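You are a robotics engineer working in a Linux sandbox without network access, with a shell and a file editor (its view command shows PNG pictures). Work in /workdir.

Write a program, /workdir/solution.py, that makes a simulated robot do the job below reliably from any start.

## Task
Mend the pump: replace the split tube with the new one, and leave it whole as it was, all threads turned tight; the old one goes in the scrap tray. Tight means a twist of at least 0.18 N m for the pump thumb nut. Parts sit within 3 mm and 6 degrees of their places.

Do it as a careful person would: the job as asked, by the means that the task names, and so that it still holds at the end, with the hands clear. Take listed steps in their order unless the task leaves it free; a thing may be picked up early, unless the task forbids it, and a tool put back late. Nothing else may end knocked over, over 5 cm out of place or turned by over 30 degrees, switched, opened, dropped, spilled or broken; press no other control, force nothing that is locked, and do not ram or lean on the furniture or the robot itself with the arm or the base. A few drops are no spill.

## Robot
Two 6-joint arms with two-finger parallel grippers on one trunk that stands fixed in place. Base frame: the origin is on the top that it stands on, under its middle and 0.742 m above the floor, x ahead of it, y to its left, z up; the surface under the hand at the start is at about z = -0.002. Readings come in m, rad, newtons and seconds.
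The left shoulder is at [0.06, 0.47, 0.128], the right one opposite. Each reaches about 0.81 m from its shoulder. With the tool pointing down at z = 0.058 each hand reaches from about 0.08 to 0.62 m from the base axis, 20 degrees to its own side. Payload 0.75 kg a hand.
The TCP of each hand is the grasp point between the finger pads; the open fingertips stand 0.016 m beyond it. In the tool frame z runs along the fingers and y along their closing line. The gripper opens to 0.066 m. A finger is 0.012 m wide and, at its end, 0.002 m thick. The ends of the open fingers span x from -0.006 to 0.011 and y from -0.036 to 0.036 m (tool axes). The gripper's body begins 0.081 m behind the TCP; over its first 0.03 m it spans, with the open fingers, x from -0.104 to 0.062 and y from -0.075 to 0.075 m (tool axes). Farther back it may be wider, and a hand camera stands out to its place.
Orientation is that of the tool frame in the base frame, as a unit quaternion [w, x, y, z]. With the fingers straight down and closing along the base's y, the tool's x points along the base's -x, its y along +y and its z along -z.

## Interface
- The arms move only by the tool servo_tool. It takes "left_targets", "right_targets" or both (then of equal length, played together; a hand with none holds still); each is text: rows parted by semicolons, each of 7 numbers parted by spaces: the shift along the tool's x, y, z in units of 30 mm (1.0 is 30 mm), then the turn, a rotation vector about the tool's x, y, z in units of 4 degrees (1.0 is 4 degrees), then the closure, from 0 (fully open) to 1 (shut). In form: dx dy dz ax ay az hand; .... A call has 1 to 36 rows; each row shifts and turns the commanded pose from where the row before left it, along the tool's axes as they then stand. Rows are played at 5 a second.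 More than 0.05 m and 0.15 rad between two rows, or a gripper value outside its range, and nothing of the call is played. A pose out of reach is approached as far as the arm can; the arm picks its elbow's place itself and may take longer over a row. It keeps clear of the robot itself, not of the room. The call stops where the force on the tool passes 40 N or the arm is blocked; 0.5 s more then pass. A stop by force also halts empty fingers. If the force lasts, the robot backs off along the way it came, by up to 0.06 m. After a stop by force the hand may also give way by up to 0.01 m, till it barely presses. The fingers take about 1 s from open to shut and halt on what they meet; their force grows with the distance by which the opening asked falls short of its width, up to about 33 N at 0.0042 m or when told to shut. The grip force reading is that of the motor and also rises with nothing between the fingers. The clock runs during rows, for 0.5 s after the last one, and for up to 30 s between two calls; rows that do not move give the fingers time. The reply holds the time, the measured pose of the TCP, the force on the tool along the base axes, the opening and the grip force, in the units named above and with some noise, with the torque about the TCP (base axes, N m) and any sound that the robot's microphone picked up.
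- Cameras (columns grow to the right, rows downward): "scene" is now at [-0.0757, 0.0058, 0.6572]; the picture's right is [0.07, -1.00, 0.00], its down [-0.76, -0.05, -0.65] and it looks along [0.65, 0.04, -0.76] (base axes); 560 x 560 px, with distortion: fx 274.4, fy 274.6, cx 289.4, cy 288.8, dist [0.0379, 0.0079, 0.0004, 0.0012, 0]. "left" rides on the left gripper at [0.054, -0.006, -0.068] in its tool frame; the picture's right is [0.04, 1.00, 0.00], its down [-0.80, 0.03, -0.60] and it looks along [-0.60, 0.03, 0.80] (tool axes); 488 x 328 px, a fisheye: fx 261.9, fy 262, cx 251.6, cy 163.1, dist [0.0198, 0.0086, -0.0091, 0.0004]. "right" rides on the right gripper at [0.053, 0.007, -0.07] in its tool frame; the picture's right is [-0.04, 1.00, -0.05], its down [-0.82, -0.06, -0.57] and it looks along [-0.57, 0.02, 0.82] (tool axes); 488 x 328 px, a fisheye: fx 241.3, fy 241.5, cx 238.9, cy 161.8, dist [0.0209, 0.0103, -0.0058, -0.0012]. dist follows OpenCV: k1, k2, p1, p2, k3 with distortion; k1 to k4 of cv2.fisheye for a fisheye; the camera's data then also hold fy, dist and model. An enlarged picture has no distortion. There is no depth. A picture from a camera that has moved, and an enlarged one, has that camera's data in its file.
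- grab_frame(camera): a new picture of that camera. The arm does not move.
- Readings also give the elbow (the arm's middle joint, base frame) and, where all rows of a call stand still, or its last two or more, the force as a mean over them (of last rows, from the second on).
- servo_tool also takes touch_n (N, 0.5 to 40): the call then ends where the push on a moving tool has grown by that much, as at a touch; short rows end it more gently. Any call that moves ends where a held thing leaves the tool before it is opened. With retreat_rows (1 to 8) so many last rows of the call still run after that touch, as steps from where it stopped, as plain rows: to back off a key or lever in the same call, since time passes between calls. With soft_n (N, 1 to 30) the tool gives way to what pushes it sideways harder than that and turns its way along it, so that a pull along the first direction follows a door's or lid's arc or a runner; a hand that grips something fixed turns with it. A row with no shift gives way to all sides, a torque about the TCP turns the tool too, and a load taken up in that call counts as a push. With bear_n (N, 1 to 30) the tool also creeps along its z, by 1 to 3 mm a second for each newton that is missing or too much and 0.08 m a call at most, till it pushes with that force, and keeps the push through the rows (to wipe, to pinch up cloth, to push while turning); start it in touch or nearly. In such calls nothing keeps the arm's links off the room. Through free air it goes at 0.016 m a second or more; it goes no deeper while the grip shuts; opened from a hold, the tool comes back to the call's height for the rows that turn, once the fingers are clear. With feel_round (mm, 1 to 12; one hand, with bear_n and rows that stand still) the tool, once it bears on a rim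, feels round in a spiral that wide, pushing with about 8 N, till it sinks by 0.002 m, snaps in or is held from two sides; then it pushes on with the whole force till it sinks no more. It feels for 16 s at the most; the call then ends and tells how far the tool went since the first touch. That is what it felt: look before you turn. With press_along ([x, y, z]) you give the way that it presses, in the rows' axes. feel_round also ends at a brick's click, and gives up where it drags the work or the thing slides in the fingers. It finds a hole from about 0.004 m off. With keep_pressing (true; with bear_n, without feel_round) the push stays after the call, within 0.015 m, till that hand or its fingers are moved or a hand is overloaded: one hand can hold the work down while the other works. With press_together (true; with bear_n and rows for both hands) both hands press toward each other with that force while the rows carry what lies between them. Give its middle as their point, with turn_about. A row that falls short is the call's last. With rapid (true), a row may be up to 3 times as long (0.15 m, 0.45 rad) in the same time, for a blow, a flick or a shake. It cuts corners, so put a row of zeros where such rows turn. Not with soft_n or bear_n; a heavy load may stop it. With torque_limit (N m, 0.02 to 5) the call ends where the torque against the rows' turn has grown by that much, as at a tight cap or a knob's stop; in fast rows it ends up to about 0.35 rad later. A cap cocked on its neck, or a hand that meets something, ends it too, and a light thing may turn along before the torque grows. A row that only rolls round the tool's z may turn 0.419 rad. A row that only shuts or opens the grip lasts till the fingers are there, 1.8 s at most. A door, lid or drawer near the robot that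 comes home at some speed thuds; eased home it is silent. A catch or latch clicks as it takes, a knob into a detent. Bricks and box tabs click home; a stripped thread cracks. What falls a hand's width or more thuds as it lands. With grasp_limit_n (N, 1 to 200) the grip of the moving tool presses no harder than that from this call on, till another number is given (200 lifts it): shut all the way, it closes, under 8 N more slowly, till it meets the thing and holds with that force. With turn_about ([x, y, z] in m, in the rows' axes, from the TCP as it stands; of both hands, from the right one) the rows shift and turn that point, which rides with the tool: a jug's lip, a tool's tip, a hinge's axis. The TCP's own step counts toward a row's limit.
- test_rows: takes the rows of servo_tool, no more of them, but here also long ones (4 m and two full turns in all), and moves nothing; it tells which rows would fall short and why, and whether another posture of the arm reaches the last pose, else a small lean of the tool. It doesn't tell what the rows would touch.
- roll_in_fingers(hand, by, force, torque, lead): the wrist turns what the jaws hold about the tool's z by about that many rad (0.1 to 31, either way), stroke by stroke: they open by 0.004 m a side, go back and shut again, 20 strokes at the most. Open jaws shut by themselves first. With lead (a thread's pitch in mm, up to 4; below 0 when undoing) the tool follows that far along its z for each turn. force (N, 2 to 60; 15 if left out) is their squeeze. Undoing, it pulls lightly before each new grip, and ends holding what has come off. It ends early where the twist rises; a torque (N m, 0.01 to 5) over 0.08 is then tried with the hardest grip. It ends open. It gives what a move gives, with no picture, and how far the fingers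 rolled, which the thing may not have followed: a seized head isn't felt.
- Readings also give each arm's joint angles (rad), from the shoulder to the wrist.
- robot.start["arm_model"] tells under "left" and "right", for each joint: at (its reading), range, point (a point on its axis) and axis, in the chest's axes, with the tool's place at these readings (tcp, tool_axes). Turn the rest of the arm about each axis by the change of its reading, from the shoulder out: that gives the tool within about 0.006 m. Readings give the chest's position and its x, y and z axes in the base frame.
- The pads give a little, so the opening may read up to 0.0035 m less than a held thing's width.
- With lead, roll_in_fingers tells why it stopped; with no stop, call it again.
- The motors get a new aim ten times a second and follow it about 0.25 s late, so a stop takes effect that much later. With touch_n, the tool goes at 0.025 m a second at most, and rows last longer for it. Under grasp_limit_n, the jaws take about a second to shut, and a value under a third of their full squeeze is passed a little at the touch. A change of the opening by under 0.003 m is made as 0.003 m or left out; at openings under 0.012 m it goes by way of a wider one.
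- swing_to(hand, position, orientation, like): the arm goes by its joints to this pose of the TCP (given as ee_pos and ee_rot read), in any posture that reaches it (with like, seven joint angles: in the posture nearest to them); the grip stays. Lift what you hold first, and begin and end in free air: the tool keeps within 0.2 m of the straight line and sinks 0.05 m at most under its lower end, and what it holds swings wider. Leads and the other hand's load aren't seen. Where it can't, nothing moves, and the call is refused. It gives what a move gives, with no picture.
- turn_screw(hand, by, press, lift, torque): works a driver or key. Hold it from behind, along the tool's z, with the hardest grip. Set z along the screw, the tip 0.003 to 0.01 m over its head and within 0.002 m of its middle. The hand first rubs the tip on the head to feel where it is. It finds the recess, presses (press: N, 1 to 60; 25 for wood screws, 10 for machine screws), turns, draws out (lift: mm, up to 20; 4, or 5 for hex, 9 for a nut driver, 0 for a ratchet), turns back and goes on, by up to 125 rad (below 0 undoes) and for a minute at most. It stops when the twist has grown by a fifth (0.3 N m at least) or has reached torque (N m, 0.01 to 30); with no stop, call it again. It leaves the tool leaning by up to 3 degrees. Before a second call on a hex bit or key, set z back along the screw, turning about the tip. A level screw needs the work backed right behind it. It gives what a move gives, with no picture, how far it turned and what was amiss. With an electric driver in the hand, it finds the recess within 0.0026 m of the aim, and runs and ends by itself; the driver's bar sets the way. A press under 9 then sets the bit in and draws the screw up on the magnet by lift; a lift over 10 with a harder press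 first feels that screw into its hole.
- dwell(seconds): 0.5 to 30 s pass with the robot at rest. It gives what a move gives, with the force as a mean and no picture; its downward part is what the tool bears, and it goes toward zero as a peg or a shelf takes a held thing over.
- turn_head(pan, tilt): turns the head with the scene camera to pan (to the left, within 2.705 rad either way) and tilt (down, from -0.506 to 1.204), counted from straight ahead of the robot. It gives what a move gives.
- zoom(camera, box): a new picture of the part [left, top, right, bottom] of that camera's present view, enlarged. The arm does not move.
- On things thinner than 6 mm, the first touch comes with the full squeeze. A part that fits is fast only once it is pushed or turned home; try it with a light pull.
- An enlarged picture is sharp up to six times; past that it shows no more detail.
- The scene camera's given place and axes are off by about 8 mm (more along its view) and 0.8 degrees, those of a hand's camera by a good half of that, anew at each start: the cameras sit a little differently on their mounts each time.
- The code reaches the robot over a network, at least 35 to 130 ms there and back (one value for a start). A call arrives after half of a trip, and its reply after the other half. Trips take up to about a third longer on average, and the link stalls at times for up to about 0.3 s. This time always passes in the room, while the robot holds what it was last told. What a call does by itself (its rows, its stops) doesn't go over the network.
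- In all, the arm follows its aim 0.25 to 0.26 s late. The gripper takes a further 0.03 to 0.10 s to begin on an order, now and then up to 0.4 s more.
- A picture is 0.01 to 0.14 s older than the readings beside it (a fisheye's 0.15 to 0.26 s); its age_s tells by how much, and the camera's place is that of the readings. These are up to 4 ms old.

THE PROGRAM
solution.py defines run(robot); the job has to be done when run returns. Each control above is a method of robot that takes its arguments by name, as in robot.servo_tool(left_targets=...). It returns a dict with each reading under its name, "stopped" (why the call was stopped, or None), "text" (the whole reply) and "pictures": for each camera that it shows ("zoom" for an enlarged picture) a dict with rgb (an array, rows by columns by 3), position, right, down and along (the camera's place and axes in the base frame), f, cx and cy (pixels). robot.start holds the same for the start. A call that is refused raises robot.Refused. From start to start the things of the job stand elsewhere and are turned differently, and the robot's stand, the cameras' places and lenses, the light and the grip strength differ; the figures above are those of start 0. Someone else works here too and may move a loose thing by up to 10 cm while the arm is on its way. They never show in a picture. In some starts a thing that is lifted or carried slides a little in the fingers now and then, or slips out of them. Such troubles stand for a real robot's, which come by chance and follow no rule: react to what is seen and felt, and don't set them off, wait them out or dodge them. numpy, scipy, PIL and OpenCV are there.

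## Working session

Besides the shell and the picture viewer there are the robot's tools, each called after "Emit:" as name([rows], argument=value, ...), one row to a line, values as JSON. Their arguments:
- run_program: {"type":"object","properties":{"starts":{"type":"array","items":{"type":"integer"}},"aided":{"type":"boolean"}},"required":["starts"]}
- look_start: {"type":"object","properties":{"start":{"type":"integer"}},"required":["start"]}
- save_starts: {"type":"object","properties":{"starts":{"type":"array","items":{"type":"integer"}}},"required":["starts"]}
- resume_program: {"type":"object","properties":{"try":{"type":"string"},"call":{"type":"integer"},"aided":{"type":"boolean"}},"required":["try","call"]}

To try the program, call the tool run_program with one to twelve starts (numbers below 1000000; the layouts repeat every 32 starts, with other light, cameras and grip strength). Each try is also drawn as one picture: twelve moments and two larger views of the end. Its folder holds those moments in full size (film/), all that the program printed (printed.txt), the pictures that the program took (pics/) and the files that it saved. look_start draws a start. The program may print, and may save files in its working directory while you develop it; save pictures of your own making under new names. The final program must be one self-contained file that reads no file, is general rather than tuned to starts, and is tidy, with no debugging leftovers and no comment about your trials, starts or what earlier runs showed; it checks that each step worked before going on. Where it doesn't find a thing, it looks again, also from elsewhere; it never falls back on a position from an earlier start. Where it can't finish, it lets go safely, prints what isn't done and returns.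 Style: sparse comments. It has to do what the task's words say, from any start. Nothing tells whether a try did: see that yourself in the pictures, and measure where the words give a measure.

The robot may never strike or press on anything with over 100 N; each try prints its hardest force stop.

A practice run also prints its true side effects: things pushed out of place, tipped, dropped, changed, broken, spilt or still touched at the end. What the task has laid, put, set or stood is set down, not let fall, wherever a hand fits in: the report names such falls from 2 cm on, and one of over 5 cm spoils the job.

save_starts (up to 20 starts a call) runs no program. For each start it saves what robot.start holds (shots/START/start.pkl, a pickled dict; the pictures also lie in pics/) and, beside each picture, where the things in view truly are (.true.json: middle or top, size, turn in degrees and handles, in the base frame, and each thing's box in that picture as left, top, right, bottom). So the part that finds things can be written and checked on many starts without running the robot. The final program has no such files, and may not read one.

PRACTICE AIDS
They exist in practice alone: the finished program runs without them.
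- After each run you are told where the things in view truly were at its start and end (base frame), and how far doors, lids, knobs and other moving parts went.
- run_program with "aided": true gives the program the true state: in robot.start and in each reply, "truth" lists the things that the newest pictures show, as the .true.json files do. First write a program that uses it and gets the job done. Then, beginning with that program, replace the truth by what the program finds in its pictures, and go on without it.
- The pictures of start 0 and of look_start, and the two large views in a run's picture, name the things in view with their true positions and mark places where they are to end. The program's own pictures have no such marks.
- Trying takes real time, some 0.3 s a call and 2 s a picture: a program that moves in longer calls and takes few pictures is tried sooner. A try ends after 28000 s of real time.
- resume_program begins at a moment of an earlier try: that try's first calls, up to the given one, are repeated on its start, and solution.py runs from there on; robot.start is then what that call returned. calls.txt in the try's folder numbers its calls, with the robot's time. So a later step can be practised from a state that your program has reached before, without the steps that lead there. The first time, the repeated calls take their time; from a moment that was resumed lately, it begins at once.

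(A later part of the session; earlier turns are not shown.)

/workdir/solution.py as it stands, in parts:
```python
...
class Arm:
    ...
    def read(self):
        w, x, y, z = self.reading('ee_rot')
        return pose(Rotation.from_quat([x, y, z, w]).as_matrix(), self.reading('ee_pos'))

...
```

Emit:
run_program(starts=[1020,1021,1022,1023,1024,1026,1029,1033,1034,1038,1040,1046])

```text
start 1020: the program ran to its end; ended at 1210 s after 630 calls; force stops 0; side effects: none; picture: runs/046_start1020/film.png
truly, at the start (base frame, m): pump rotor middle [0.273, 0.044, 0.065], turned -84.0 degrees; new tube middle [0.282, 0.22, 0.02], turned -16.0 degrees; pump cover middle [0.268, 0.043, 0.084], turned -84.0 degrees; pump thumb nut middle [0.263, 0.095, 0.088], turned -114.0 degrees; pump thumb nut middle [0.274, -0.008, 0.086], turned -84.0 degrees; split tube middle [0.252, 0.041, 0.071], turned -84.0 degrees; scrap tray top [0.317, -0.197, 0.009], turned 96.0 degrees; detergent pump middle [0.268, 0.043, 0.05], turned -84.0 degrees; scrap tray middle [0.317, -0.197, 0.018], turned 96.0 degrees; detergent pump board middle [0.287, 0.045, 0.005], turned -84.0 degrees; detergent pump leaflet middle [0.553, 0.053, 0.127], turned -84.0 degrees
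truly, at the end (base frame, m): pump rotor middle [0.272, 0.044, 0.065], turned -85.0 degrees; new tube middle [0.251, 0.041, 0.071], turned -85.0 degrees; pump cover middle [0.268, 0.043, 0.084], turned -85.0 degrees; pump thumb nut middle [0.263, 0.095, 0.086], turned -55.0 degrees; pump thumb nut middle [0.273, -0.008, 0.086], turned -140.0 degrees; split tube middle [0.32, -0.191, 0.024], turned -84.0 degrees; scrap tray top [0.318, -0.195, 0.009], turned 96.0 degrees; scrap tray middle [0.318, -0.195, 0.018], turned 96.0 degrees; detergent pump middle [0.268, 0.043, 0.05], turned -85.0 degrees; detergent pump board middle [0.287, 0.045, 0.005], turned -84.0 degrees; detergent pump leaflet middle [0.553, 0.053, 0.127], turned -84.0 degrees
The left nut is taken off.
The right nut is taken off.
The cover is taken off.
The split tube is laid in the scrap tray.
The new tube is fitted.
The cover is fitted.
The left nut is screwed on tight.
The right nut is screwed on tight.
The split tube is seen in the scrap tray at the end.

start 1021: the program ran to its end; ended at 1420 s after 827 calls; force stops 0; side effects: none; picture: runs/046_start1021/film.png
truly, at the start (base frame, m): pump rotor middle [0.201, -0.043, 0.069], turned -77.0 degrees; new tube middle [0.214, 0.155, 0.024], turned -14.0 degrees; pump cover middle [0.197, -0.044, 0.089], turned -77.0 degrees; pump thumb nut middle [0.185, 0.006, 0.091], turned -154.0 degrees; pump thumb nut middle [0.209, -0.095, 0.091], turned 6.0 degrees; split tube middle [0.181, -0.048, 0.075], turned -77.0 degrees; scrap tray top [0.248, -0.289, 0.013], turned 98.0 degrees; detergent pump leaflet middle [0.493, -0.1, 0.131], turned -76.0 degrees; scrap tray middle [0.248, -0.289, 0.022], turned 98.0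 degrees; detergent pump middle [0.197, -0.044, 0.054], turned -77.0 degrees; detergent pump board middle [0.215, -0.04, 0.009], turned -77.0 degrees
truly, at the end (base frame, m): pump rotor middle [0.204, -0.052, 0.069], turned -78.0 degrees; new tube middle [0.184, -0.057, 0.075], turned -78.0 degrees; pump cover middle [0.2, -0.053, 0.089], turned -77.0 degrees; pump thumb nut middle [0.189, -0.002, 0.09], turned 98.0 degrees; pump thumb nut middle [0.211, -0.104, 0.09], turned 96.0 degrees; split tube middle [0.254, -0.296, 0.028], turned -172.0 degrees; scrap tray top [0.252, -0.297, 0.013], turned 98.0 degrees; scrap tray middle [0.252, -0.297, 0.022], turned 98.0 degrees; detergent pump leaflet middle [0.493, -0.1, 0.131], turned -76.0 degrees; detergent pump middle [0.2, -0.053, 0.054], turned -77.0 degrees; detergent pump board middle [0.218, -0.049, 0.009], turned -77.0 degrees
The left nut is taken off.
The right nut is taken off.
The cover is taken off.
The split tube is laid in the scrap tray.
The new tube is fitted.
The cover is fitted.
The left nut is screwed on tight.
The right nut is screwed on tight.
The split tube is seen in the scrap tray at the end.

start 1022: the program ran to its end; ended at 1261 s after 665 calls; force stops 0; side effects: none; picture: runs/046_start1022/film.png
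truly, at the start (base frame, m): pump rotor middle [0.207, -0.021, 0.068], turned -79.0 degrees; new tube middle [0.246, 0.21, 0.021], turned 37.0 degrees; pump cover middle [0.202, -0.022, 0.089], turned -79.0 degrees; pump thumb nut middle [0.192, 0.032, 0.092], turned 177.0 degrees; pump thumb nut middle [0.213, -0.076, 0.092], turned -162.0 degrees; split tube middle [0.185, -0.025, 0.075], turned -79.0 degrees; scrap tray top [0.247, -0.271, 0.009], turned 100.0 degrees; detergent pump leaflet middle [0.479, -0.009, 0.126], turned -83.0 degrees; detergent pump middle [0.203, -0.022, 0.052], turned -79.0 degrees; scrap tray middle [0.247, -0.271, 0.017], turned 100.0 degrees; detergent pump board middle [0.222, -0.019, 0.005], turned -79.0 degrees
truly, at the end (base frame, m): pump rotor middle [0.207, -0.022, 0.068], turned -80.0 degrees; new tube middle [0.185, -0.027, 0.075], turned -80.0 degrees; pump cover middle [0.203, -0.022, 0.089], turned -79.0 degrees; pump thumb nut middle [0.193, 0.031, 0.091], turned -107.0 degrees; pump thumb nut middle [0.213, -0.077, 0.091], turned 159.0 degrees; split tube middle [0.247, -0.268, 0.025], turned -170.0 degrees; scrap tray top [0.247, -0.272, 0.009], turned 100.0 degrees; scrap tray middle [0.247, -0.272, 0.017], turned 100.0 degrees; detergent pump middle [0.203, -0.023, 0.052], turned -80.0 degrees; detergent pump board middle [0.222, -0.019, 0.005], turned -79.0 degrees; detergent pump leaflet middle [0.479, -0.009, 0.126], turned -83.0 degrees
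The left nut is taken off.
The right nut is taken off.
The cover is taken off.
The split tube is laid in the scrap tray.
The new tube is fitted.
The cover is fitted.
The left nut is screwed on tight.
The right nut is screwed on tight.
The split tube is seen in the scrap tray at the end.

start 1023: the program ran to its end; ended at 1215 s after 645 calls; force stops 0; side effects: none; picture: runs/046_start1023/film.png
truly, at the start (base frame, m): pump rotor middle [0.311, -0.063, 0.073], turned -87.0 degrees; new tube middle [0.399, 0.12, 0.025], turned -85.0 degrees; pump cover middle [0.306, -0.064, 0.094], turned -87.0 degrees; pump thumb nut middle [0.304, -0.008, 0.097], turned -151.0 degrees; pump thumb nut middle [0.31, -0.119, 0.099], turned -32.0 degrees; split tube middle [0.289, -0.065, 0.08], turned -87.0 degrees; scrap tray top [0.343, -0.313, 0.014], turned 176.0 degrees; scrap tray middle [0.343, -0.313, 0.022], turned 176.0 degrees; detergent pump middle [0.307, -0.064, 0.057], turned -87.0 degrees; detergent pump board middle [0.327, -0.062, 0.01], turned -87.0 degrees; detergent pump leaflet middle [0.58, -0.053, 0.13], turned -84.0 degrees
truly, at the end (base frame, m): pump rotor middle [0.311, -0.064, 0.073], turned -87.0 degrees; new tube middle [0.289, -0.066, 0.08], turned -87.0 degrees; pump cover middle [0.306, -0.065, 0.094], turned -87.0 degrees; pump thumb nut middle [0.304, -0.009, 0.096], turned -120.0 degrees; pump thumb nut middle [0.31, -0.12, 0.096], turned 153.0 degrees; split tube middle [0.346, -0.311, 0.03], turned 176.0 degrees; scrap tray top [0.343, -0.314, 0.014], turned 176.0 degrees; scrap tray middle [0.343, -0.314, 0.022], turned 176.0 degrees; detergent pump middle [0.307, -0.064, 0.057], turned -87.0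 degrees; detergent pump board middle [0.326, -0.063, 0.01], turned -87.0 degrees; detergent pump leaflet middle [0.58, -0.053, 0.13], turned -84.0 degrees
The left nut is taken off.
The right nut is taken off.
The cover is taken off.
The split tube is laid in the scrap tray.
The new tube is fitted.
The cover is fitted.
The left nut is screwed on tight.
The right nut is screwed on tight.
The split tube is seen in the scrap tray at the end.

start 1024: the program ran to its end; ended at 1151 s after 624 calls; force stops 0; side effects: none; picture: runs/046_start1024/film.png
truly, at the start (base frame, m): pump rotor middle [0.316, 0.021, 0.068], turned -77.0 degrees; new tube middle [0.318, 0.197, 0.024], turned -75.0 degrees; pump cover middle [0.312, 0.02, 0.088], turned -77.0 degrees; pump thumb nut middle [0.3, 0.071, 0.09], turned -77.0 degrees; pump thumb nut middle [0.324, -0.03, 0.091], turned 3.0 degrees; split tube middle [0.296, 0.017, 0.075], turned -77.0 degrees; scrap tray top [0.396, -0.193, 0.013], turned 95.0 degrees; detergent pump middle [0.312, 0.021, 0.053], turned -77.0 degrees; scrap tray middle [0.396, -0.193, 0.021], turned 95.0 degrees; detergent pump board middle [0.33, 0.025, 0.009], turned -77.0 degrees; detergent pump leaflet middle [0.597, 0.032, 0.13], turned -77.0 degrees
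truly, at the end (base frame, m): pump rotor middle [0.317, 0.023, 0.068], turned -78.0 degrees; new tube middle [0.297, 0.018, 0.075], turned -78.0 degrees; pump cover middle [0.313, 0.021, 0.088], turned -78.0 degrees; pump thumb nut middle [0.302, 0.073, 0.09], turned 15.0 degrees; pump thumb nut middle [0.324, -0.029, 0.09], turned 159.0 degrees; split tube middle [0.4, -0.189, 0.028], turned -175.0 degrees; scrap tray top [0.397, -0.191, 0.013], turned 95.0 degrees; scrap tray middle [0.397, -0.191, 0.021], turned 95.0 degrees; detergent pump middle [0.313, 0.022, 0.053], turned -78.0 degrees; detergent pump board middle [0.331, 0.026, 0.009], turned -77.0 degrees
The left nut is taken off.
The right nut is taken off.
The cover is taken off.
The split tube is laid in the scrap tray.
The new tube is fitted.
The cover is fitted.
The left nut is screwed on tight.
The right nut is screwed on tight.
The split tube is seen in the scrap tray at the end.

start 1026: the program ran to its end; ended at 1176 s after 632 calls; force stops 0; side effects: none; picture: runs/046_start1026/film.png
truly, at the start (base frame, m): pump rotor middle [0.235, -0.031, 0.07], turned -81.0 degrees; new tube middle [0.227, 0.175, 0.024], turned 52.0 degrees; pump cover middle [0.23, -0.031, 0.09], turned -81.0 degrees; pump thumb nut middle [0.223, 0.022, 0.092], turned -81.0 degrees; pump thumb nut middle [0.239, -0.084, 0.093], turned 107.0 degrees; split tube middle [0.214, -0.034, 0.077], turned -81.0 degrees; scrap tray top [0.288, -0.286, 0.013], turned 108.0 degrees; detergent pump leaflet middle [0.507, 0.002, 0.13], turned -84.0 degrees; detergent pump middle [0.231, -0.031, 0.055], turned -81.0 degrees; detergent pump board middle [0.25, -0.028, 0.009], turned -81.0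 degrees; scrap tray middle [0.288, -0.286, 0.021], turned 108.0 degrees
truly, at the end (base frame, m): pump rotor middle [0.236, -0.031, 0.07], turned -82.0 degrees; new tube middle [0.215, -0.035, 0.077], turned -82.0 degrees; pump cover middle [0.231, -0.031, 0.09], turned -82.0 degrees; pump thumb nut middle [0.223, 0.021, 0.092], turned -42.0 degrees; pump thumb nut middle [0.239, -0.085, 0.092], turned 108.0 degrees; split tube middle [0.288, -0.286, 0.028], turned -162.0 degrees; scrap tray top [0.288, -0.287, 0.013], turned 108.0 degrees; scrap tray middle [0.288, -0.287, 0.021], turned 108.0 degrees; detergent pump middle [0.231, -0.032, 0.055], turned -82.0 degrees; detergent pump board middle [0.25, -0.029, 0.009], turned -81.0 degrees; detergent pump leaflet middle [0.507, 0.002, 0.13], turned -84.0 degrees
The left nut is taken off.
The right nut is taken off.
The cover is taken off.
The split tube is laid in the scrap tray.
The new tube is fitted.
The cover is fitted.
The left nut is screwed on tight.
The right nut is screwed on tight.
The split tube is seen in the scrap tray at the end.

start 1029: the program ran to its end; ended at 1288 s after 731 calls; force stops 0; side effects: none; picture: runs/046_start1029/film.png
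truly, at the start (base frame, m): pump rotor middle [0.329, -0.031, 0.064], turned -81.0 degrees; new tube middle [0.28, 0.175, 0.019], turned 22.0 degrees; pump cover middle [0.325, -0.032, 0.084], turned -81.0 degrees; pump thumb nut middle [0.316, 0.02, 0.086], turned 43.0 degrees; pump thumb nut middle [0.334, -0.083, 0.087], turned 62.0 degrees; split tube middle [0.308, -0.034, 0.071], turned -81.0 degrees; scrap tray top [0.378, -0.26, 0.008], turned -163.0 degrees; detergent pump middle [0.325, -0.031, 0.049], turned -81.0 degrees; scrap tray middle [0.378, -0.26, 0.017], turned -163.0 degrees; detergent pump board middle [0.343, -0.028, 0.004], turned -81.0 degrees; detergent pump leaflet middle [0.59, 0.075, 0.126], turned -80.0 degrees
truly, at the end (base frame, m): pump rotor middle [0.332, -0.031, 0.064], turned -81.0 degrees; new tube middle [0.311, -0.035, 0.071], turned -81.0 degrees; pump cover middle [0.327, -0.031, 0.084], turned -81.0 degrees; pump thumb nut middle [0.319, 0.02, 0.086], turned -31.0 degrees; pump thumb nut middle [0.335, -0.083, 0.086], turned -60.0 degrees; split tube middle [0.386, -0.257, 0.023], turned -163.0 degrees; scrap tray top [0.381, -0.26, 0.008], turned -163.0 degrees; scrap tray middle [0.381, -0.26, 0.017], turned -163.0 degrees; detergent pump middle [0.327, -0.032, 0.049], turned -81.0 degrees; detergent pump board middle [0.346, -0.029, 0.004], turned -80.0 degrees; detergent pump leaflet middle [0.59, 0.075, 0.126], turned -80.0 degrees
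The left nut is taken off.
The right nut is taken off.
The cover is taken off.
The split tube is laid in the scrap tray.
The new tube is fitted.
The cover is fitted.
The left nut is screwed on tight.
The right nut is screwed on tight.
The split tube is seen in the scrap tray at the end.

start 1033: the program ran to its end; ended at 1044 s after 602 calls; force stops 0; side effects: none; picture: runs/046_start1033/film.png
truly, at the start (base frame, m): pump rotor middle [0.321, -0.04, 0.073], turned -77.0 degrees; new tube middle [0.307, 0.19, 0.027], turned -76.0 degrees; pump cover middle [0.316, -0.041, 0.094], turned -77.0 degrees; pump thumb nut middle [0.305, 0.012, 0.096], turned -2.0 degrees; pump thumb nut middle [0.328, -0.094, 0.096], turned -77.0 degrees; split tube middle [0.3, -0.045, 0.08], turned -77.0 degrees; scrap tray top [0.374, -0.299, 0.015], turned 113.0 degrees; detergent pump middle [0.317, -0.041, 0.058], turned -77.0 degrees; scrap tray middle [0.374, -0.299, 0.024], turned 113.0 degrees; detergent pump board middle [0.336, -0.037, 0.011], turned -77.0 degrees; detergent pump leaflet middle [0.563, 0.088, 0.132], turned -79.0 degrees
truly, at the end (base frame, m): pump rotor middle [0.321, -0.04, 0.073], turned -78.0 degrees; new tube middle [0.3, -0.045, 0.08], turned -78.0 degrees; pump cover middle [0.317, -0.04, 0.094], turned -78.0 degrees; pump thumb nut middle [0.306, 0.012, 0.096], turned 143.0 degrees; pump thumb nut middle [0.328, -0.094, 0.096], turned -69.0 degrees; split tube middle [0.376, -0.298, 0.031], turned -157.0 degrees; scrap tray top [0.374, -0.299, 0.015], turned 113.0 degrees; scrap tray middle [0.374, -0.299, 0.024], turned 113.0 degrees; detergent pump middle [0.317, -0.041, 0.058], turned -78.0 degrees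; detergent pump board middle [0.336, -0.037, 0.011], turned -77.0 degrees; detergent pump leaflet middle [0.563, 0.088, 0.132], turned -79.0 degrees
The left nut is taken off.
The right nut is taken off.
The cover is taken off.
The split tube is laid in the scrap tray.
The new tube is fitted.
The cover is fitted.
The left nut is screwed on tight.
The right nut is screwed on tight.
The split tube is seen in the scrap tray at the end.

start 1034: the program ran to its end; ended at 1189 s after 613 calls; force stops 0; side effects: none; picture: runs/046_start1034/film.png
truly, at the start (base frame, m): pump rotor middle [0.296, -0.089, 0.066], turned -99.0 degrees; new tube middle [0.36, 0.061, 0.022], turned 164.0 degrees; pump cover middle [0.292, -0.088, 0.086], turned -99.0 degrees; pump thumb nut middle [0.301, -0.037, 0.088], turned -99.0 degrees; pump thumb nut middle [0.284, -0.14, 0.088], turned -99.0 degrees; split tube middle [0.276, -0.086, 0.073], turned -99.0 degrees; scrap tray top [0.268, -0.317, 0.011], turned 75.0 degrees; detergent pump middle [0.292, -0.088, 0.051], turned -99.0 degrees; detergent pump board middle [0.31, -0.091, 0.007], turned -99.0 degrees; scrap tray middle [0.268, -0.317, 0.019], turned 75.0 degrees; detergent pump leaflet middle [0.581, -0.057, 0.128], turned -100.0 degrees
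truly, at the end (base frame, m): pump rotor middle [0.296, -0.09, 0.066], turned -99.0 degrees; new tube middle [0.276, -0.087, 0.073], turned -100.0 degrees; pump cover middle [0.292, -0.089, 0.086], turned -100.0 degrees; pump thumb nut middle [0.301, -0.038, 0.088], turned 95.0 degrees; pump thumb nut middle [0.283, -0.14, 0.088], turned -148.0 degrees; split tube middle [0.277, -0.316, 0.026], turned -104.0 degrees; scrap tray top [0.268, -0.317, 0.011], turned 75.0 degrees; scrap tray middle [0.268, -0.317, 0.019], turned 75.0 degrees; detergent pump middle [0.292, -0.089, 0.051], turned -100.0 degrees; detergent pump board middle [0.31, -0.092, 0.007], turned -99.0 degrees; detergent pump leaflet middle [0.581, -0.057, 0.128], turned -100.0 degrees
The left nut is taken off.
The right nut is taken off.
The cover is taken off.
The split tube is laid in the scrap tray.
The new tube is fitted.
The cover is fitted.
The left nut is screwed on tight.
The right nut is screwed on tight.
The split tube is seen in the scrap tray at the end.

start 1038: the program ran to its end; ended at 1128 s after 584 calls; force stops 0; side effects: none; picture: runs/046_start1038/film.png
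truly, at the start (base frame, m): pump rotor middle [0.313, -0.04, 0.065], turned -80.0 degrees; new tube middle [0.275, 0.179, 0.019], turned 157.0 degrees; pump cover middle [0.308, -0.041, 0.086], turned -80.0 degrees; pump thumb nut middle [0.299, 0.013, 0.089], turned 150.0 degrees; pump thumb nut middle [0.318, -0.094, 0.088], turned -80.0 degrees; split tube middle [0.291, -0.043, 0.072], turned -80.0 degrees; scrap tray top [0.37, -0.292, 0.007], turned 109.0 degrees; detergent pump middle [0.308, -0.04, 0.05], turned -80.0 degrees; scrap tray middle [0.37, -0.292, 0.016], turned 109.0 degrees; detergent pump board middle [0.327, -0.037, 0.003], turned -80.0 degrees; detergent pump leaflet middle [0.568, 0.018, 0.124], turned -79.0 degrees
truly, at the end (base frame, m): pump rotor middle [0.313, -0.04, 0.065], turned -81.0 degrees; new tube middle [0.291, -0.044, 0.072], turned -80.0 degrees; pump cover middle [0.309, -0.041, 0.086], turned -81.0 degrees; pump thumb nut middle [0.3, 0.012, 0.088], turned 165.0 degrees; pump thumb nut middle [0.317, -0.094, 0.088], turned -165.0 degrees; split tube middle [0.373, -0.291, 0.023], turned -161.0 degrees; scrap tray top [0.37, -0.293, 0.007], turned 109.0 degrees; scrap tray middle [0.37, -0.293, 0.016], turned 109.0 degrees; detergent pump middle [0.309, -0.041, 0.05], turned -81.0 degrees; detergent pump board middle [0.328, -0.038, 0.003], turned -80.0 degrees
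The left nut is taken off.
The right nut is taken off.
The cover is taken off.
The split tube is laid in the scrap tray.
The new tube is fitted.
The cover is fitted.
The left nut is screwed on tight.
The right nut is screwed on tight.
The split tube is seen in the scrap tray at the end.

start 1040: the program ran to its end; ended at 1517 s after 902 calls; force stops 0; side effects: none; picture: runs/046_start1040/film.png
truly, at the start (base frame, m): pump rotor middle [0.177, -0.004, 0.071], turned -80.0 degrees; new tube middle [0.197, 0.193, 0.025], turned 57.0 degrees; pump cover middle [0.172, -0.005, 0.091], turned -80.0 degrees; pump thumb nut middle [0.163, 0.047, 0.093], turned -80.0 degrees; pump thumb nut middle [0.181, -0.058, 0.093], turned -80.0 degrees; split tube middle [0.156, -0.008, 0.078], turned -80.0 degrees; scrap tray top [0.226, -0.266, 0.014], turned 102.0 degrees; detergent pump leaflet middle [0.46, -0.04, 0.131], turned -78.0 degrees; detergent pump middle [0.172, -0.005, 0.056], turned -80.0 degrees; detergent pump board middle [0.191, -0.002, 0.01], turned -80.0 degrees; scrap tray middle [0.226, -0.266, 0.023], turned 102.0 degrees
truly, at the end (base frame, m): pump rotor middle [0.179, -0.014, 0.071], turned -91.0 degrees; new tube middle [0.158, -0.016, 0.078], turned -80.0 degrees; pump cover middle [0.175, -0.014, 0.091], turned -80.0 degrees; pump thumb nut middle [0.166, 0.038, 0.093], turned -134.0 degrees; pump thumb nut middle [0.183, -0.067, 0.093], turned 172.0 degrees; split tube middle [0.233, -0.266, 0.029], turned -78.0 degrees; scrap tray top [0.231, -0.273, 0.014], turned 102.0 degrees; scrap tray middle [0.231, -0.273, 0.023], turned 102.0 degrees; detergent pump leaflet middle [0.46, -0.04, 0.131], turned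 -78.0 degrees; detergent pump middle [0.175, -0.014, 0.056], turned -81.0 degrees; detergent pump board middle [0.193, -0.011, 0.01], turned -80.0 degrees
The left nut is taken off.
The right nut is taken off.
The cover is taken off.
The split tube is laid in the scrap tray.
Setback: the new tube is not where it was.
The new tube is fitted.
The cover is fitted.
The left nut is screwed on tight.
The right nut is screwed on tight.
The split tube is seen in the scrap tray at the end.

start 1046: the program ran to its end; ended at 1144 s after 597 calls; force stops 0; side effects: none; picture: runs/046_start1046/film.png
truly, at the start (base frame, m): pump rotor middle [0.194, -0.042, 0.073], turned -78.0 degrees; new tube middle [0.22, 0.136, 0.026], turned 34.0 degrees; pump cover middle [0.189, -0.043, 0.094], turned -78.0 degrees; pump thumb nut middle [0.178, 0.01, 0.096], turned -78.0 degrees; pump thumb nut middle [0.201, -0.097, 0.098], turned -49.0 degrees; split tube middle [0.172, -0.047, 0.08], turned -78.0 degrees; scrap tray top [0.234, -0.293, 0.014], turned 100.0 degrees; detergent pump leaflet middle [0.458, 0.038, 0.131], turned -78.0 degrees; detergent pump middle [0.189, -0.043, 0.057], turned -78.0 degrees; detergent pump board middle [0.208, -0.039, 0.01], turned -78.0 degrees; scrap tray middle [0.234, -0.293, 0.022], turned 100.0 degrees
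truly, at the end (base frame, m): pump rotor middle [0.194, -0.042, 0.073], turned -78.0 degrees; new tube middle [0.172, -0.047, 0.08], turned -79.0 degrees; pump cover middle [0.189, -0.042, 0.094], turned -78.0 degrees; pump thumb nut middle [0.178, 0.011, 0.096], turned 108.0 degrees; pump thumb nut middle [0.2, -0.097, 0.096], turned 165.0 degrees; split tube middle [0.24, -0.289, 0.03], turned -170.0 degrees; scrap tray top [0.238, -0.291, 0.014], turned 100.0 degrees; scrap tray middle [0.238, -0.291, 0.022], turned 100.0 degrees; detergent pump middle [0.189, -0.043, 0.057], turned -78.0 degrees; detergent pump board middle [0.208, -0.039, 0.01], turned -78.0 degrees; detergent pump leaflet middle [0.458, 0.038, 0.131], turned -78.0 degrees
The left nut is taken off.
The right nut is taken off.
The cover is taken off.
The split tube is laid in the scrap tray.
The new tube is fitted.
The cover is fitted.
The left nut is screwed on tight.
The right nut is screwed on tight.
The split tube is seen in the scrap tray at the end.
```

```bash
cd /workdir && cmp solution.py old/final_046.py && echo same && wc -l solution.py && python3 -c "import ast;ast.parse(open('solution.py').read());print('ok')" && grep -n "open(\|imwrite\|\.save\|truth\|pickle\|np.load" solution.py; grep -n "#" solution.py | head -60; ls runs | grep 046; cat runs/046_start1040/printed.txt; echo ---; cat runs/046_start1021/printed.txt
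```

```text
same
1683 solution.py
ok
18:# ---------------------------------------------------------------- poses
93:# ---------------------------------------------------------------- fitting shapes to pictures
95:# Colours count for more than brightness, which changes with the hand's shadow.
324:# ---------------------------------------------------------------- shapes (mm, at nominal size)
433:# ---------------------------------------------------------------- arms
504:    # A fading shake of the wrist, which frees its joints from their friction.
704:# ---------------------------------------------------------------- what is where
1048:                # A nut on its head also passes for one that stands, but not the other way round.
1100:# ---------------------------------------------------------------- taking and placing
1398:# ---------------------------------------------------------------- the job
046_start1020
046_start1021
046_start1022
046_start1023
046_start1024
046_start1026
046_start1029
046_start1033
046_start1034
046_start1038
046_start1040
046_start1046
The left nut is taken off.
The right nut is taken off.
The cover is taken off.
The split tube is laid in the scrap tray.
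Setback: the new tube is not where it was.
The new tube is fitted.
The cover is fitted.
The left nut is screwed on tight.
The right nut is screwed on tight.
The split tube is seen in the scrap tray at the end.
---
The left nut is taken off.
The right nut is taken off.
The cover is taken off.
The split tube is laid in the scrap tray.
The new tube is fitted.
The cover is fitted.
The left nut is screwed on tight.
The right nut is screwed on tight.
The split tube is seen in the scrap tray at the end.
```

```bash
cd /workdir && ls runs/046_start1040 runs/046_start1021 | head -40; for d in runs/046_*; do echo $d $(wc -l < $d/calls.txt); cat $d/printed.txt; done
```

```text
runs/046_start1021:
calls.txt
film
film.png
pics
printed.txt
solution.py

runs/046_start1040:
calls.txt
film
film.png
pics
printed.txt
solution.py
runs/046_start1020 630
The left nut is taken off.
The right nut is taken off.
The cover is taken off.
The split tube is laid in the scrap tray.
The new tube is fitted.
The cover is fitted.
The left nut is screwed on tight.
The right nut is screwed on tight.
The split tube is seen in the scrap tray at the end.
runs/046_start1021 827
The left nut is taken off.
The right nut is taken off.
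The cover is taken off.
The split tube is laid in the scrap tray.
The new tube is fitted.
The cover is fitted.
The left nut is screwed on tight.
The right nut is screwed on tight.
The split tube is seen in the scrap tray at the end.
runs/046_start1022 665
The left nut is taken off.
The right nut is taken off.
The cover is taken off.
The split tube is laid in the scrap tray.
The new tube is fitted.
The cover is fitted.
The left nut is screwed on tight.
The right nut is screwed on tight.
The split tube is seen in the scrap tray at the end.
runs/046_start1023 645
The left nut is taken off.
The right nut is taken off.
The cover is taken off.
The split tube is laid in the scrap tray.
The new tube is fitted.
The cover is fitted.
The left nut is screwed on tight.
The right nut is screwed on tight.
The split tube is seen in the scrap tray at the end.
runs/046_start1024 624
The left nut is taken off.
The right nut is taken off.
The cover is taken off.
The split tube is laid in the scrap tray.
The new tube is fitted.
The cover is fitted.
The left nut is screwed on tight.
The right nut is screwed on tight.
The split tube is seen in the scrap tray at the end.
runs/046_start1026 632
The left nut is taken off.
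The right nut is taken off.
The cover is taken off.
The split tube is laid in the scrap tray.
The new tube is fitted.
The cover is fitted.
The left nut is screwed on tight.
The right nut is screwed on tight.
The split tube is seen in the scrap tray at the end.
runs/046_start1029 731
The left nut is taken off.
The right nut is taken off.
The cover is taken off.
The split tube is laid in the scrap tray.
The new tube is fitted.
The cover is fitted.
The left nut is screwed on tight.
The right nut is screwed on tight.
The split tube is seen in the scrap tray at the end.
runs/046_start1033 602
The left nut is taken off.
The right nut is taken off.
The cover is taken off.
The split tube is laid in the scrap tray.
The new tube is fitted.
The cover is fitted.
The left nut is screwed on tight.
The right nut is screwed on tight.
The split tube is seen in the scrap tray at the end.
runs/046_start1034 613
The left nut is taken off.
The right nut is taken off.
The cover is taken off.
The split tube is laid in the scrap tray.
The new tube is fitted.
The cover is fitted.
The left nut is screwed on tight.
The right nut is screwed on tight.
The split tube is seen in the scrap tray at the end.
runs/046_start1038 584
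The left nut is taken off.
The right nut is taken off.
The cover is taken off.
The split tube is laid in the scrap tray.
The new tube is fitted.
The cover is fitted.
The left nut is screwed on tight.
The right nut is screwed on tight.
The split tube is seen in the scrap tray at the end.
runs/046_start1040 902
The left nut is taken off.
The right nut is taken off.
The cover is taken off.
The split tube is laid in the scrap tray.
Setback: the new tube is not where it was.
The new tube is fitted.
The cover is fitted.
The left nut is screwed on tight.
The right nut is screwed on tight.
The split tube is seen in the scrap tray at the end.
runs/046_start1046 597
The left nut is taken off.
The right nut is taken off.
The cover is taken off.
The split tube is laid in the scrap tray.
The new tube is fitted.
The cover is fitted.
The left nut is screwed on tight.
The right nut is screwed on tight.
The split tube is seen in the scrap tray at the end.
```

View /workdir/runs/046_start1040/film.png

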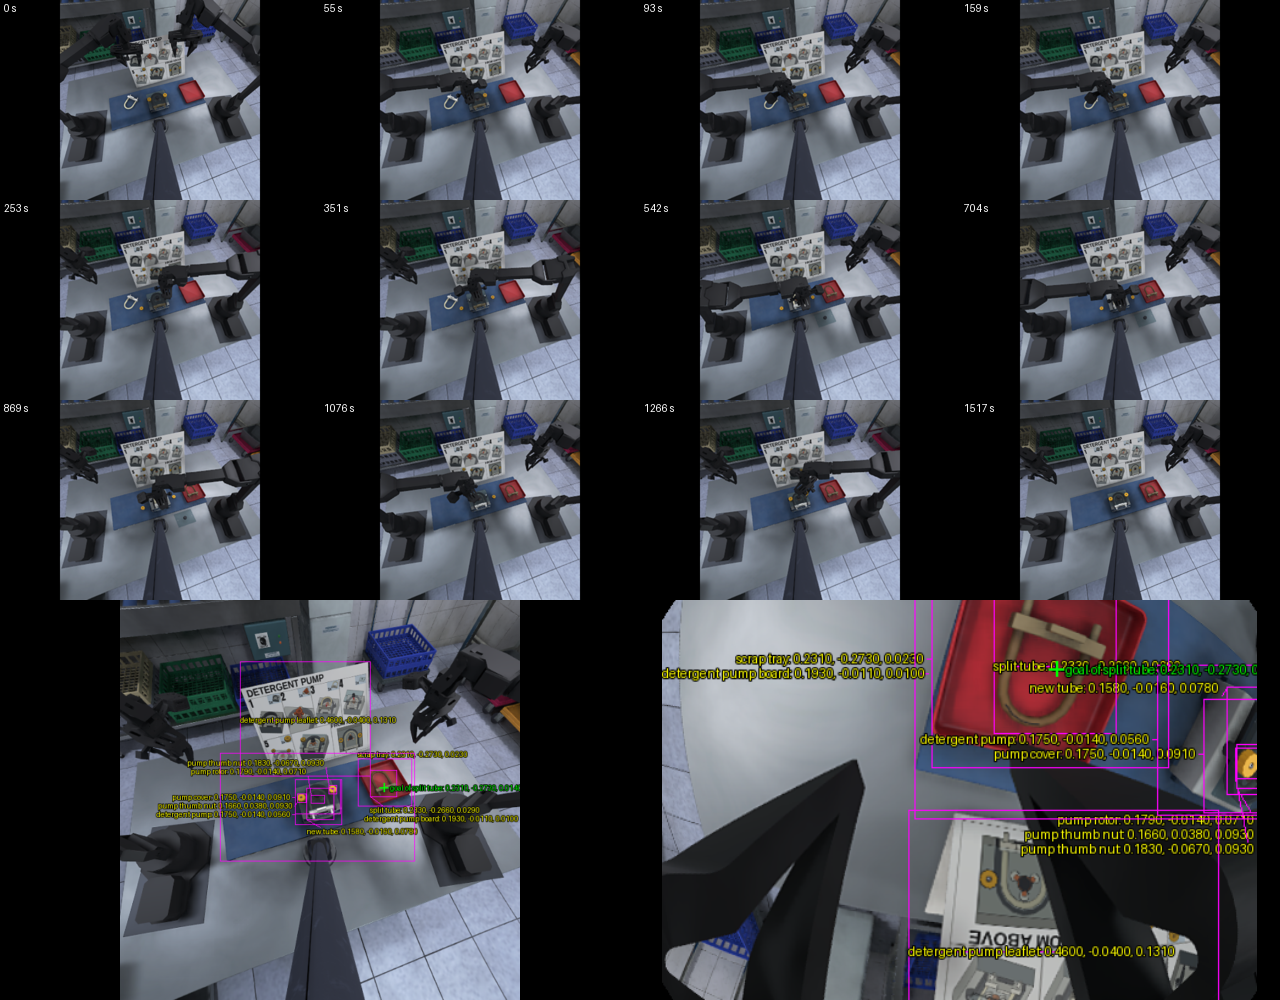

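View /workdir/runs/046_start1021/film.png

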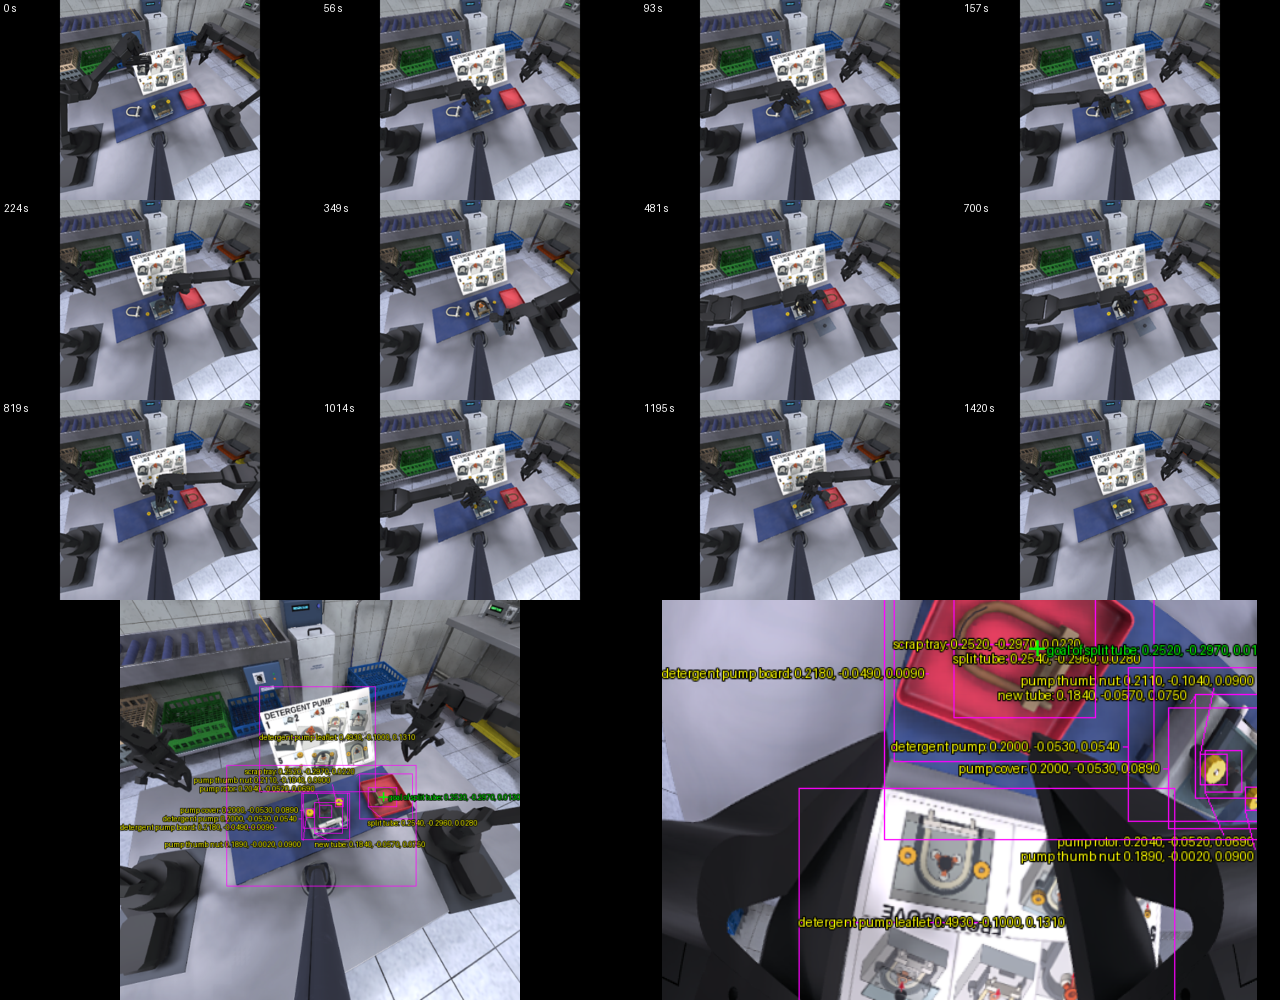

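```bash
cd /workdir && awk 'NR>=230 && NR<=560' runs/046_start1040/calls.txt | cut -c1-170 | head -340
```

```text
230 374.7 s servo_tool
231 374.8 s zoom
232 377.4 s servo_tool
233 378.7 s servo_tool
234 379.5 s servo_tool
235 381.2 s servo_tool
236 381.3 s zoom
237 384.7 s servo_tool
238 384.8 s zoom
239 385.0 s zoom
240 386.0 s servo_tool
241 387.4 s servo_tool
242 388.1 s servo_tool
243 388.9 s servo_tool
244 389.7 s servo_tool
245 390.4 s servo_tool
246 391.2 s servo_tool
247 392.0 s servo_tool
248 393.3 s servo_tool
249 394.1 s servo_tool
250 395.5 s servo_tool
251 395.5 s zoom
252 398.8 s servo_tool
253 403.8 s servo_tool
254 403.8 s zoom
255 406.8 s servo_tool
256 406.8 s zoom
257 408.6 s servo_tool
258 411.0 s servo_tool
259 412.8 s servo_tool
260 414.3 s servo_tool
261 415.1 s servo_tool
262 416.7 s servo_tool
263 416.7 s zoom
264 422.4 s servo_tool
265 422.4 s zoom
266 425.4 s servo_tool
267 425.5 s zoom
268 427.4 s servo_tool
269 429.2 s servo_tool
270 431.0 s servo_tool
271 432.8 s servo_tool
272 434.5 s servo_tool
273 434.6 s zoom
274 436.5 s servo_tool
275 438.3 s servo_tool
276 440.1 s servo_tool
277 441.8 s servo_tool
278 443.6 s servo_tool
279 443.7 s zoom
280 445.6 s servo_tool
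281 447.4 s servo_tool
282 449.2 s servo_tool
283 450.9 s servo_tool
284 452.7 s servo_tool
285 453.5 s servo_tool
286 454.2 s servo_tool
287 455.0 s servo_tool
288 455.8 s servo_tool
289 455.8 s zoom
290 456.8 s servo_tool
291 461.8 s servo_tool
292 462.5 s servo_tool
293 463.3 s servo_tool
294 464.1 s servo_tool
295 464.8 s servo_tool
296 465.6 s servo_tool
297 466.4 s servo_tool
298 466.4 s zoom
299 467.8 s servo_tool
300 472.8 s servo_tool
301 473.5 s servo_tool
302 474.3 s servo_tool
303 474.3 s zoom
304 475.3 s servo_tool
305 480.3 s servo_tool
306 481.1 s servo_tool
307 481.8 s servo_tool
308 481.9 s zoom
309 482.9 s servo_tool
310 487.9 s servo_tool
311 488.6 s servo_tool
312 489.4 s servo_tool
313 489.4 s zoom
314 490.4 s servo_tool
315 495.4 s servo_tool
316 496.2 s servo_tool
317 497.3 s servo_tool
318 497.4 s zoom
319 500.6 s servo_tool
320 500.6 s zoom
321 502.6 s servo_tool
322 504.4 s servo_tool
323 506.1 s servo_tool
324 507.9 s servo_tool
325 509.7 s servo_tool
326 509.7 s zoom
327 511.7 s servo_tool
328 513.5 s servo_tool
329 513.5 s zoom
330 514.5 s servo_tool
331 515.3 s servo_tool
332 516.0 s servo_tool
333 516.8 s servo_tool
334 517.6 s servo_tool
335 518.3 s servo_tool
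336 519.1 s servo_tool
337 519.9 s servo_tool
338 520.6 s servo_tool
339 520.7 s zoom
340 521.7 s servo_tool
341 526.6 s servo_tool
342 527.4 s servo_tool
343 528.2 s servo_tool
344 528.2 s zoom
345 529.2 s servo_tool
346 534.2 s servo_tool
347 535.0 s servo_tool
348 535.7 s servo_tool
349 535.8 s zoom
350 536.8 s servo_tool
351 541.8 s servo_tool
352 542.5 s servo_tool
353 543.3 s servo_tool
354 543.4 s zoom
355 544.3 s servo_tool
356 549.3 s servo_tool
357 550.2 s servo_tool
358 551.0 s servo_tool
359 551.0 s zoom
360 552.0 s servo_tool
361 557.0 s servo_tool
362 557.8 s servo_tool
363 558.9 s servo_tool
364 559.0 s zoom
365 562.2 s servo_tool
366 562.2 s zoom
367 564.2 s servo_tool
368 566.0 s servo_tool
369 567.7 s servo_tool
370 569.5 s servo_tool
371 571.3 s servo_tool
372 571.3 s zoom
373 573.3 s servo_tool
374 575.1 s servo_tool
375 576.9 s servo_tool
376 578.6 s servo_tool
377 580.4 s servo_tool
378 580.5 s zoom
379 582.4 s servo_tool
380 584.2 s servo_tool
381 586.0 s servo_tool
382 587.7 s servo_tool
383 589.5 s servo_tool
384 590.3 s servo_tool
385 591.0 s servo_tool
386 591.8 s servo_tool
387 592.6 s servo_tool
388 593.3 s servo_tool
389 594.1 s servo_tool
390 594.9 s servo_tool
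391 595.6 s servo_tool
392 595.7 s zoom
393 596.7 s servo_tool
394 601.7 s servo_tool
395 602.4 s servo_tool
396 603.2 s servo_tool
397 604.0 s servo_tool
398 604.0 s zoom
399 605.0 s servo_tool
400 610.0 s servo_tool
401 610.8 s servo_tool
402 611.5 s servo_tool
403 611.6 s zoom
404 612.5 s servo_tool
405 617.5 s servo_tool
406 618.3 s servo_tool
407 619.1 s servo_tool
408 619.1 s zoom
409 620.1 s servo_tool
410 625.1 s servo_tool
411 625.8 s servo_tool
412 626.6 s servo_tool
413 626.7 s zoom
414 627.6 s servo_tool
415 632.6 s servo_tool
416 633.4 s servo_tool
417 634.8 s servo_tool
418 634.8 s zoom
419 637.8 s servo_tool
420 637.8 s zoom
421 639.8 s servo_tool
422 641.6 s servo_tool
423 643.4 s servo_tool
424 645.1 s servo_tool
425 646.9 s servo_tool
426 646.9 s zoom
427 648.9 s servo_tool
428 650.7 s servo_tool
429 652.5 s servo_tool
430 654.2 s servo_tool
431 656.0 s servo_tool
432 656.0 s zoom
433 658.0 s servo_tool
434 659.8 s servo_tool
435 660.6 s servo_tool
436 661.3 s servo_tool
437 662.1 s servo_tool
438 662.9 s servo_tool
439 663.6 s servo_tool
440 664.4 s servo_tool
441 665.2 s servo_tool
442 665.9 s servo_tool
443 666.7 s servo_tool
444 666.8 s zoom
445 667.7 s servo_tool
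446 672.7 s servo_tool
447 673.5 s servo_tool
448 674.2 s servo_tool
449 675.0 s servo_tool
450 675.1 s zoom
451 676.0 s servo_tool
452 681.0 s servo_tool
453 681.8 s servo_tool
454 682.5 s servo_tool
455 682.6 s zoom
456 683.7 s servo_tool
457 688.6 s servo_tool
458 689.4 s servo_tool
459 690.2 s servo_tool
460 690.2 s zoom
461 691.2 s servo_tool
462 696.2 s servo_tool
463 697.0 s servo_tool
464 697.7 s servo_tool
465 697.8 s zoom
466 698.7 s servo_tool
467 703.7 s servo_tool
468 704.5 s servo_tool
469 705.6 s servo_tool
470 705.7 s zoom
471 708.7 s servo_tool
472 708.8 s zoom
473 710.7 s servo_tool
474 712.5 s servo_tool
475 714.3 s servo_tool
476 716.0 s servo_tool
477 717.8 s servo_tool
478 717.9 s zoom
479 719.8 s servo_tool
480 721.6 s servo_tool
481 723.4 s servo_tool
482 725.1 s servo_tool
483 726.9 s servo_tool
484 727.0 s zoom
485 728.9 s servo_tool
486 730.7 s servo_tool
487 732.5 s servo_tool
488 734.2 s servo_tool
489 736.0 s servo_tool
490 736.8 s servo_tool
491 737.5 s servo_tool
492 738.3 s servo_tool
493 739.1 s servo_tool
494 739.8 s servo_tool
495 740.6 s servo_tool
496 741.4 s servo_tool
497 742.1 s servo_tool
498 742.2 s zoom
499 743.2 s servo_tool
500 748.1 s servo_tool
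501 748.9 s servo_tool
502 749.7 s servo_tool
503 749.7 s zoom
504 750.7 s servo_tool
505 755.7 s servo_tool
506 756.4 s servo_tool
507 757.2 s servo_tool
508 757.3 s zoom
509 758.2 s servo_tool
510 763.2 s servo_tool
511 764.0 s servo_tool
512 764.8 s servo_tool
513 764.8 s zoom
514 765.8 s servo_tool
515 770.8 s servo_tool
516 771.5 s servo_tool
517 772.3 s servo_tool
518 772.4 s zoom
519 773.3 s servo_tool
520 778.3 s servo_tool
521 779.1 s servo_tool
522 780.4 s servo_tool
523 780.5 s zoom
524 783.5 s servo_tool
525 783.5 s zoom
526 785.5 s servo_tool
527 787.3 s servo_tool
528 789.1 s servo_tool
529 790.9 s servo_tool
530 792.6 s servo_tool
531 792.7 s zoom
532 794.7 s servo_tool
533 796.4 s servo_tool
534 798.2 s servo_tool
535 800.0 s servo_tool
536 800.0 s zoom
537 802.0 s servo_tool
538 803.8 s servo_tool
539 805.5 s servo_tool
540 807.3 s servo_tool
541 809.1 s servo_tool
542 809.8 s servo_tool
543 810.6 s servo_tool
544 811.4 s servo_tool
545 812.1 s servo_tool
546 813.0 s servo_tool
547 813.8 s servo_tool
548 814.6 s servo_tool
549 815.4 s servo_tool
550 816.1 s servo_tool
551 816.9 s servo_tool
552 817.6 s servo_tool
553 818.4 s servo_tool
554 818.5 s zoom
555 819.5 s servo_tool
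556 824.5 s servo_tool
557 825.2 s servo_tool
558 826.1 s servo_tool
559 826.9 s servo_tool
560 827.6 s servo_tool
```

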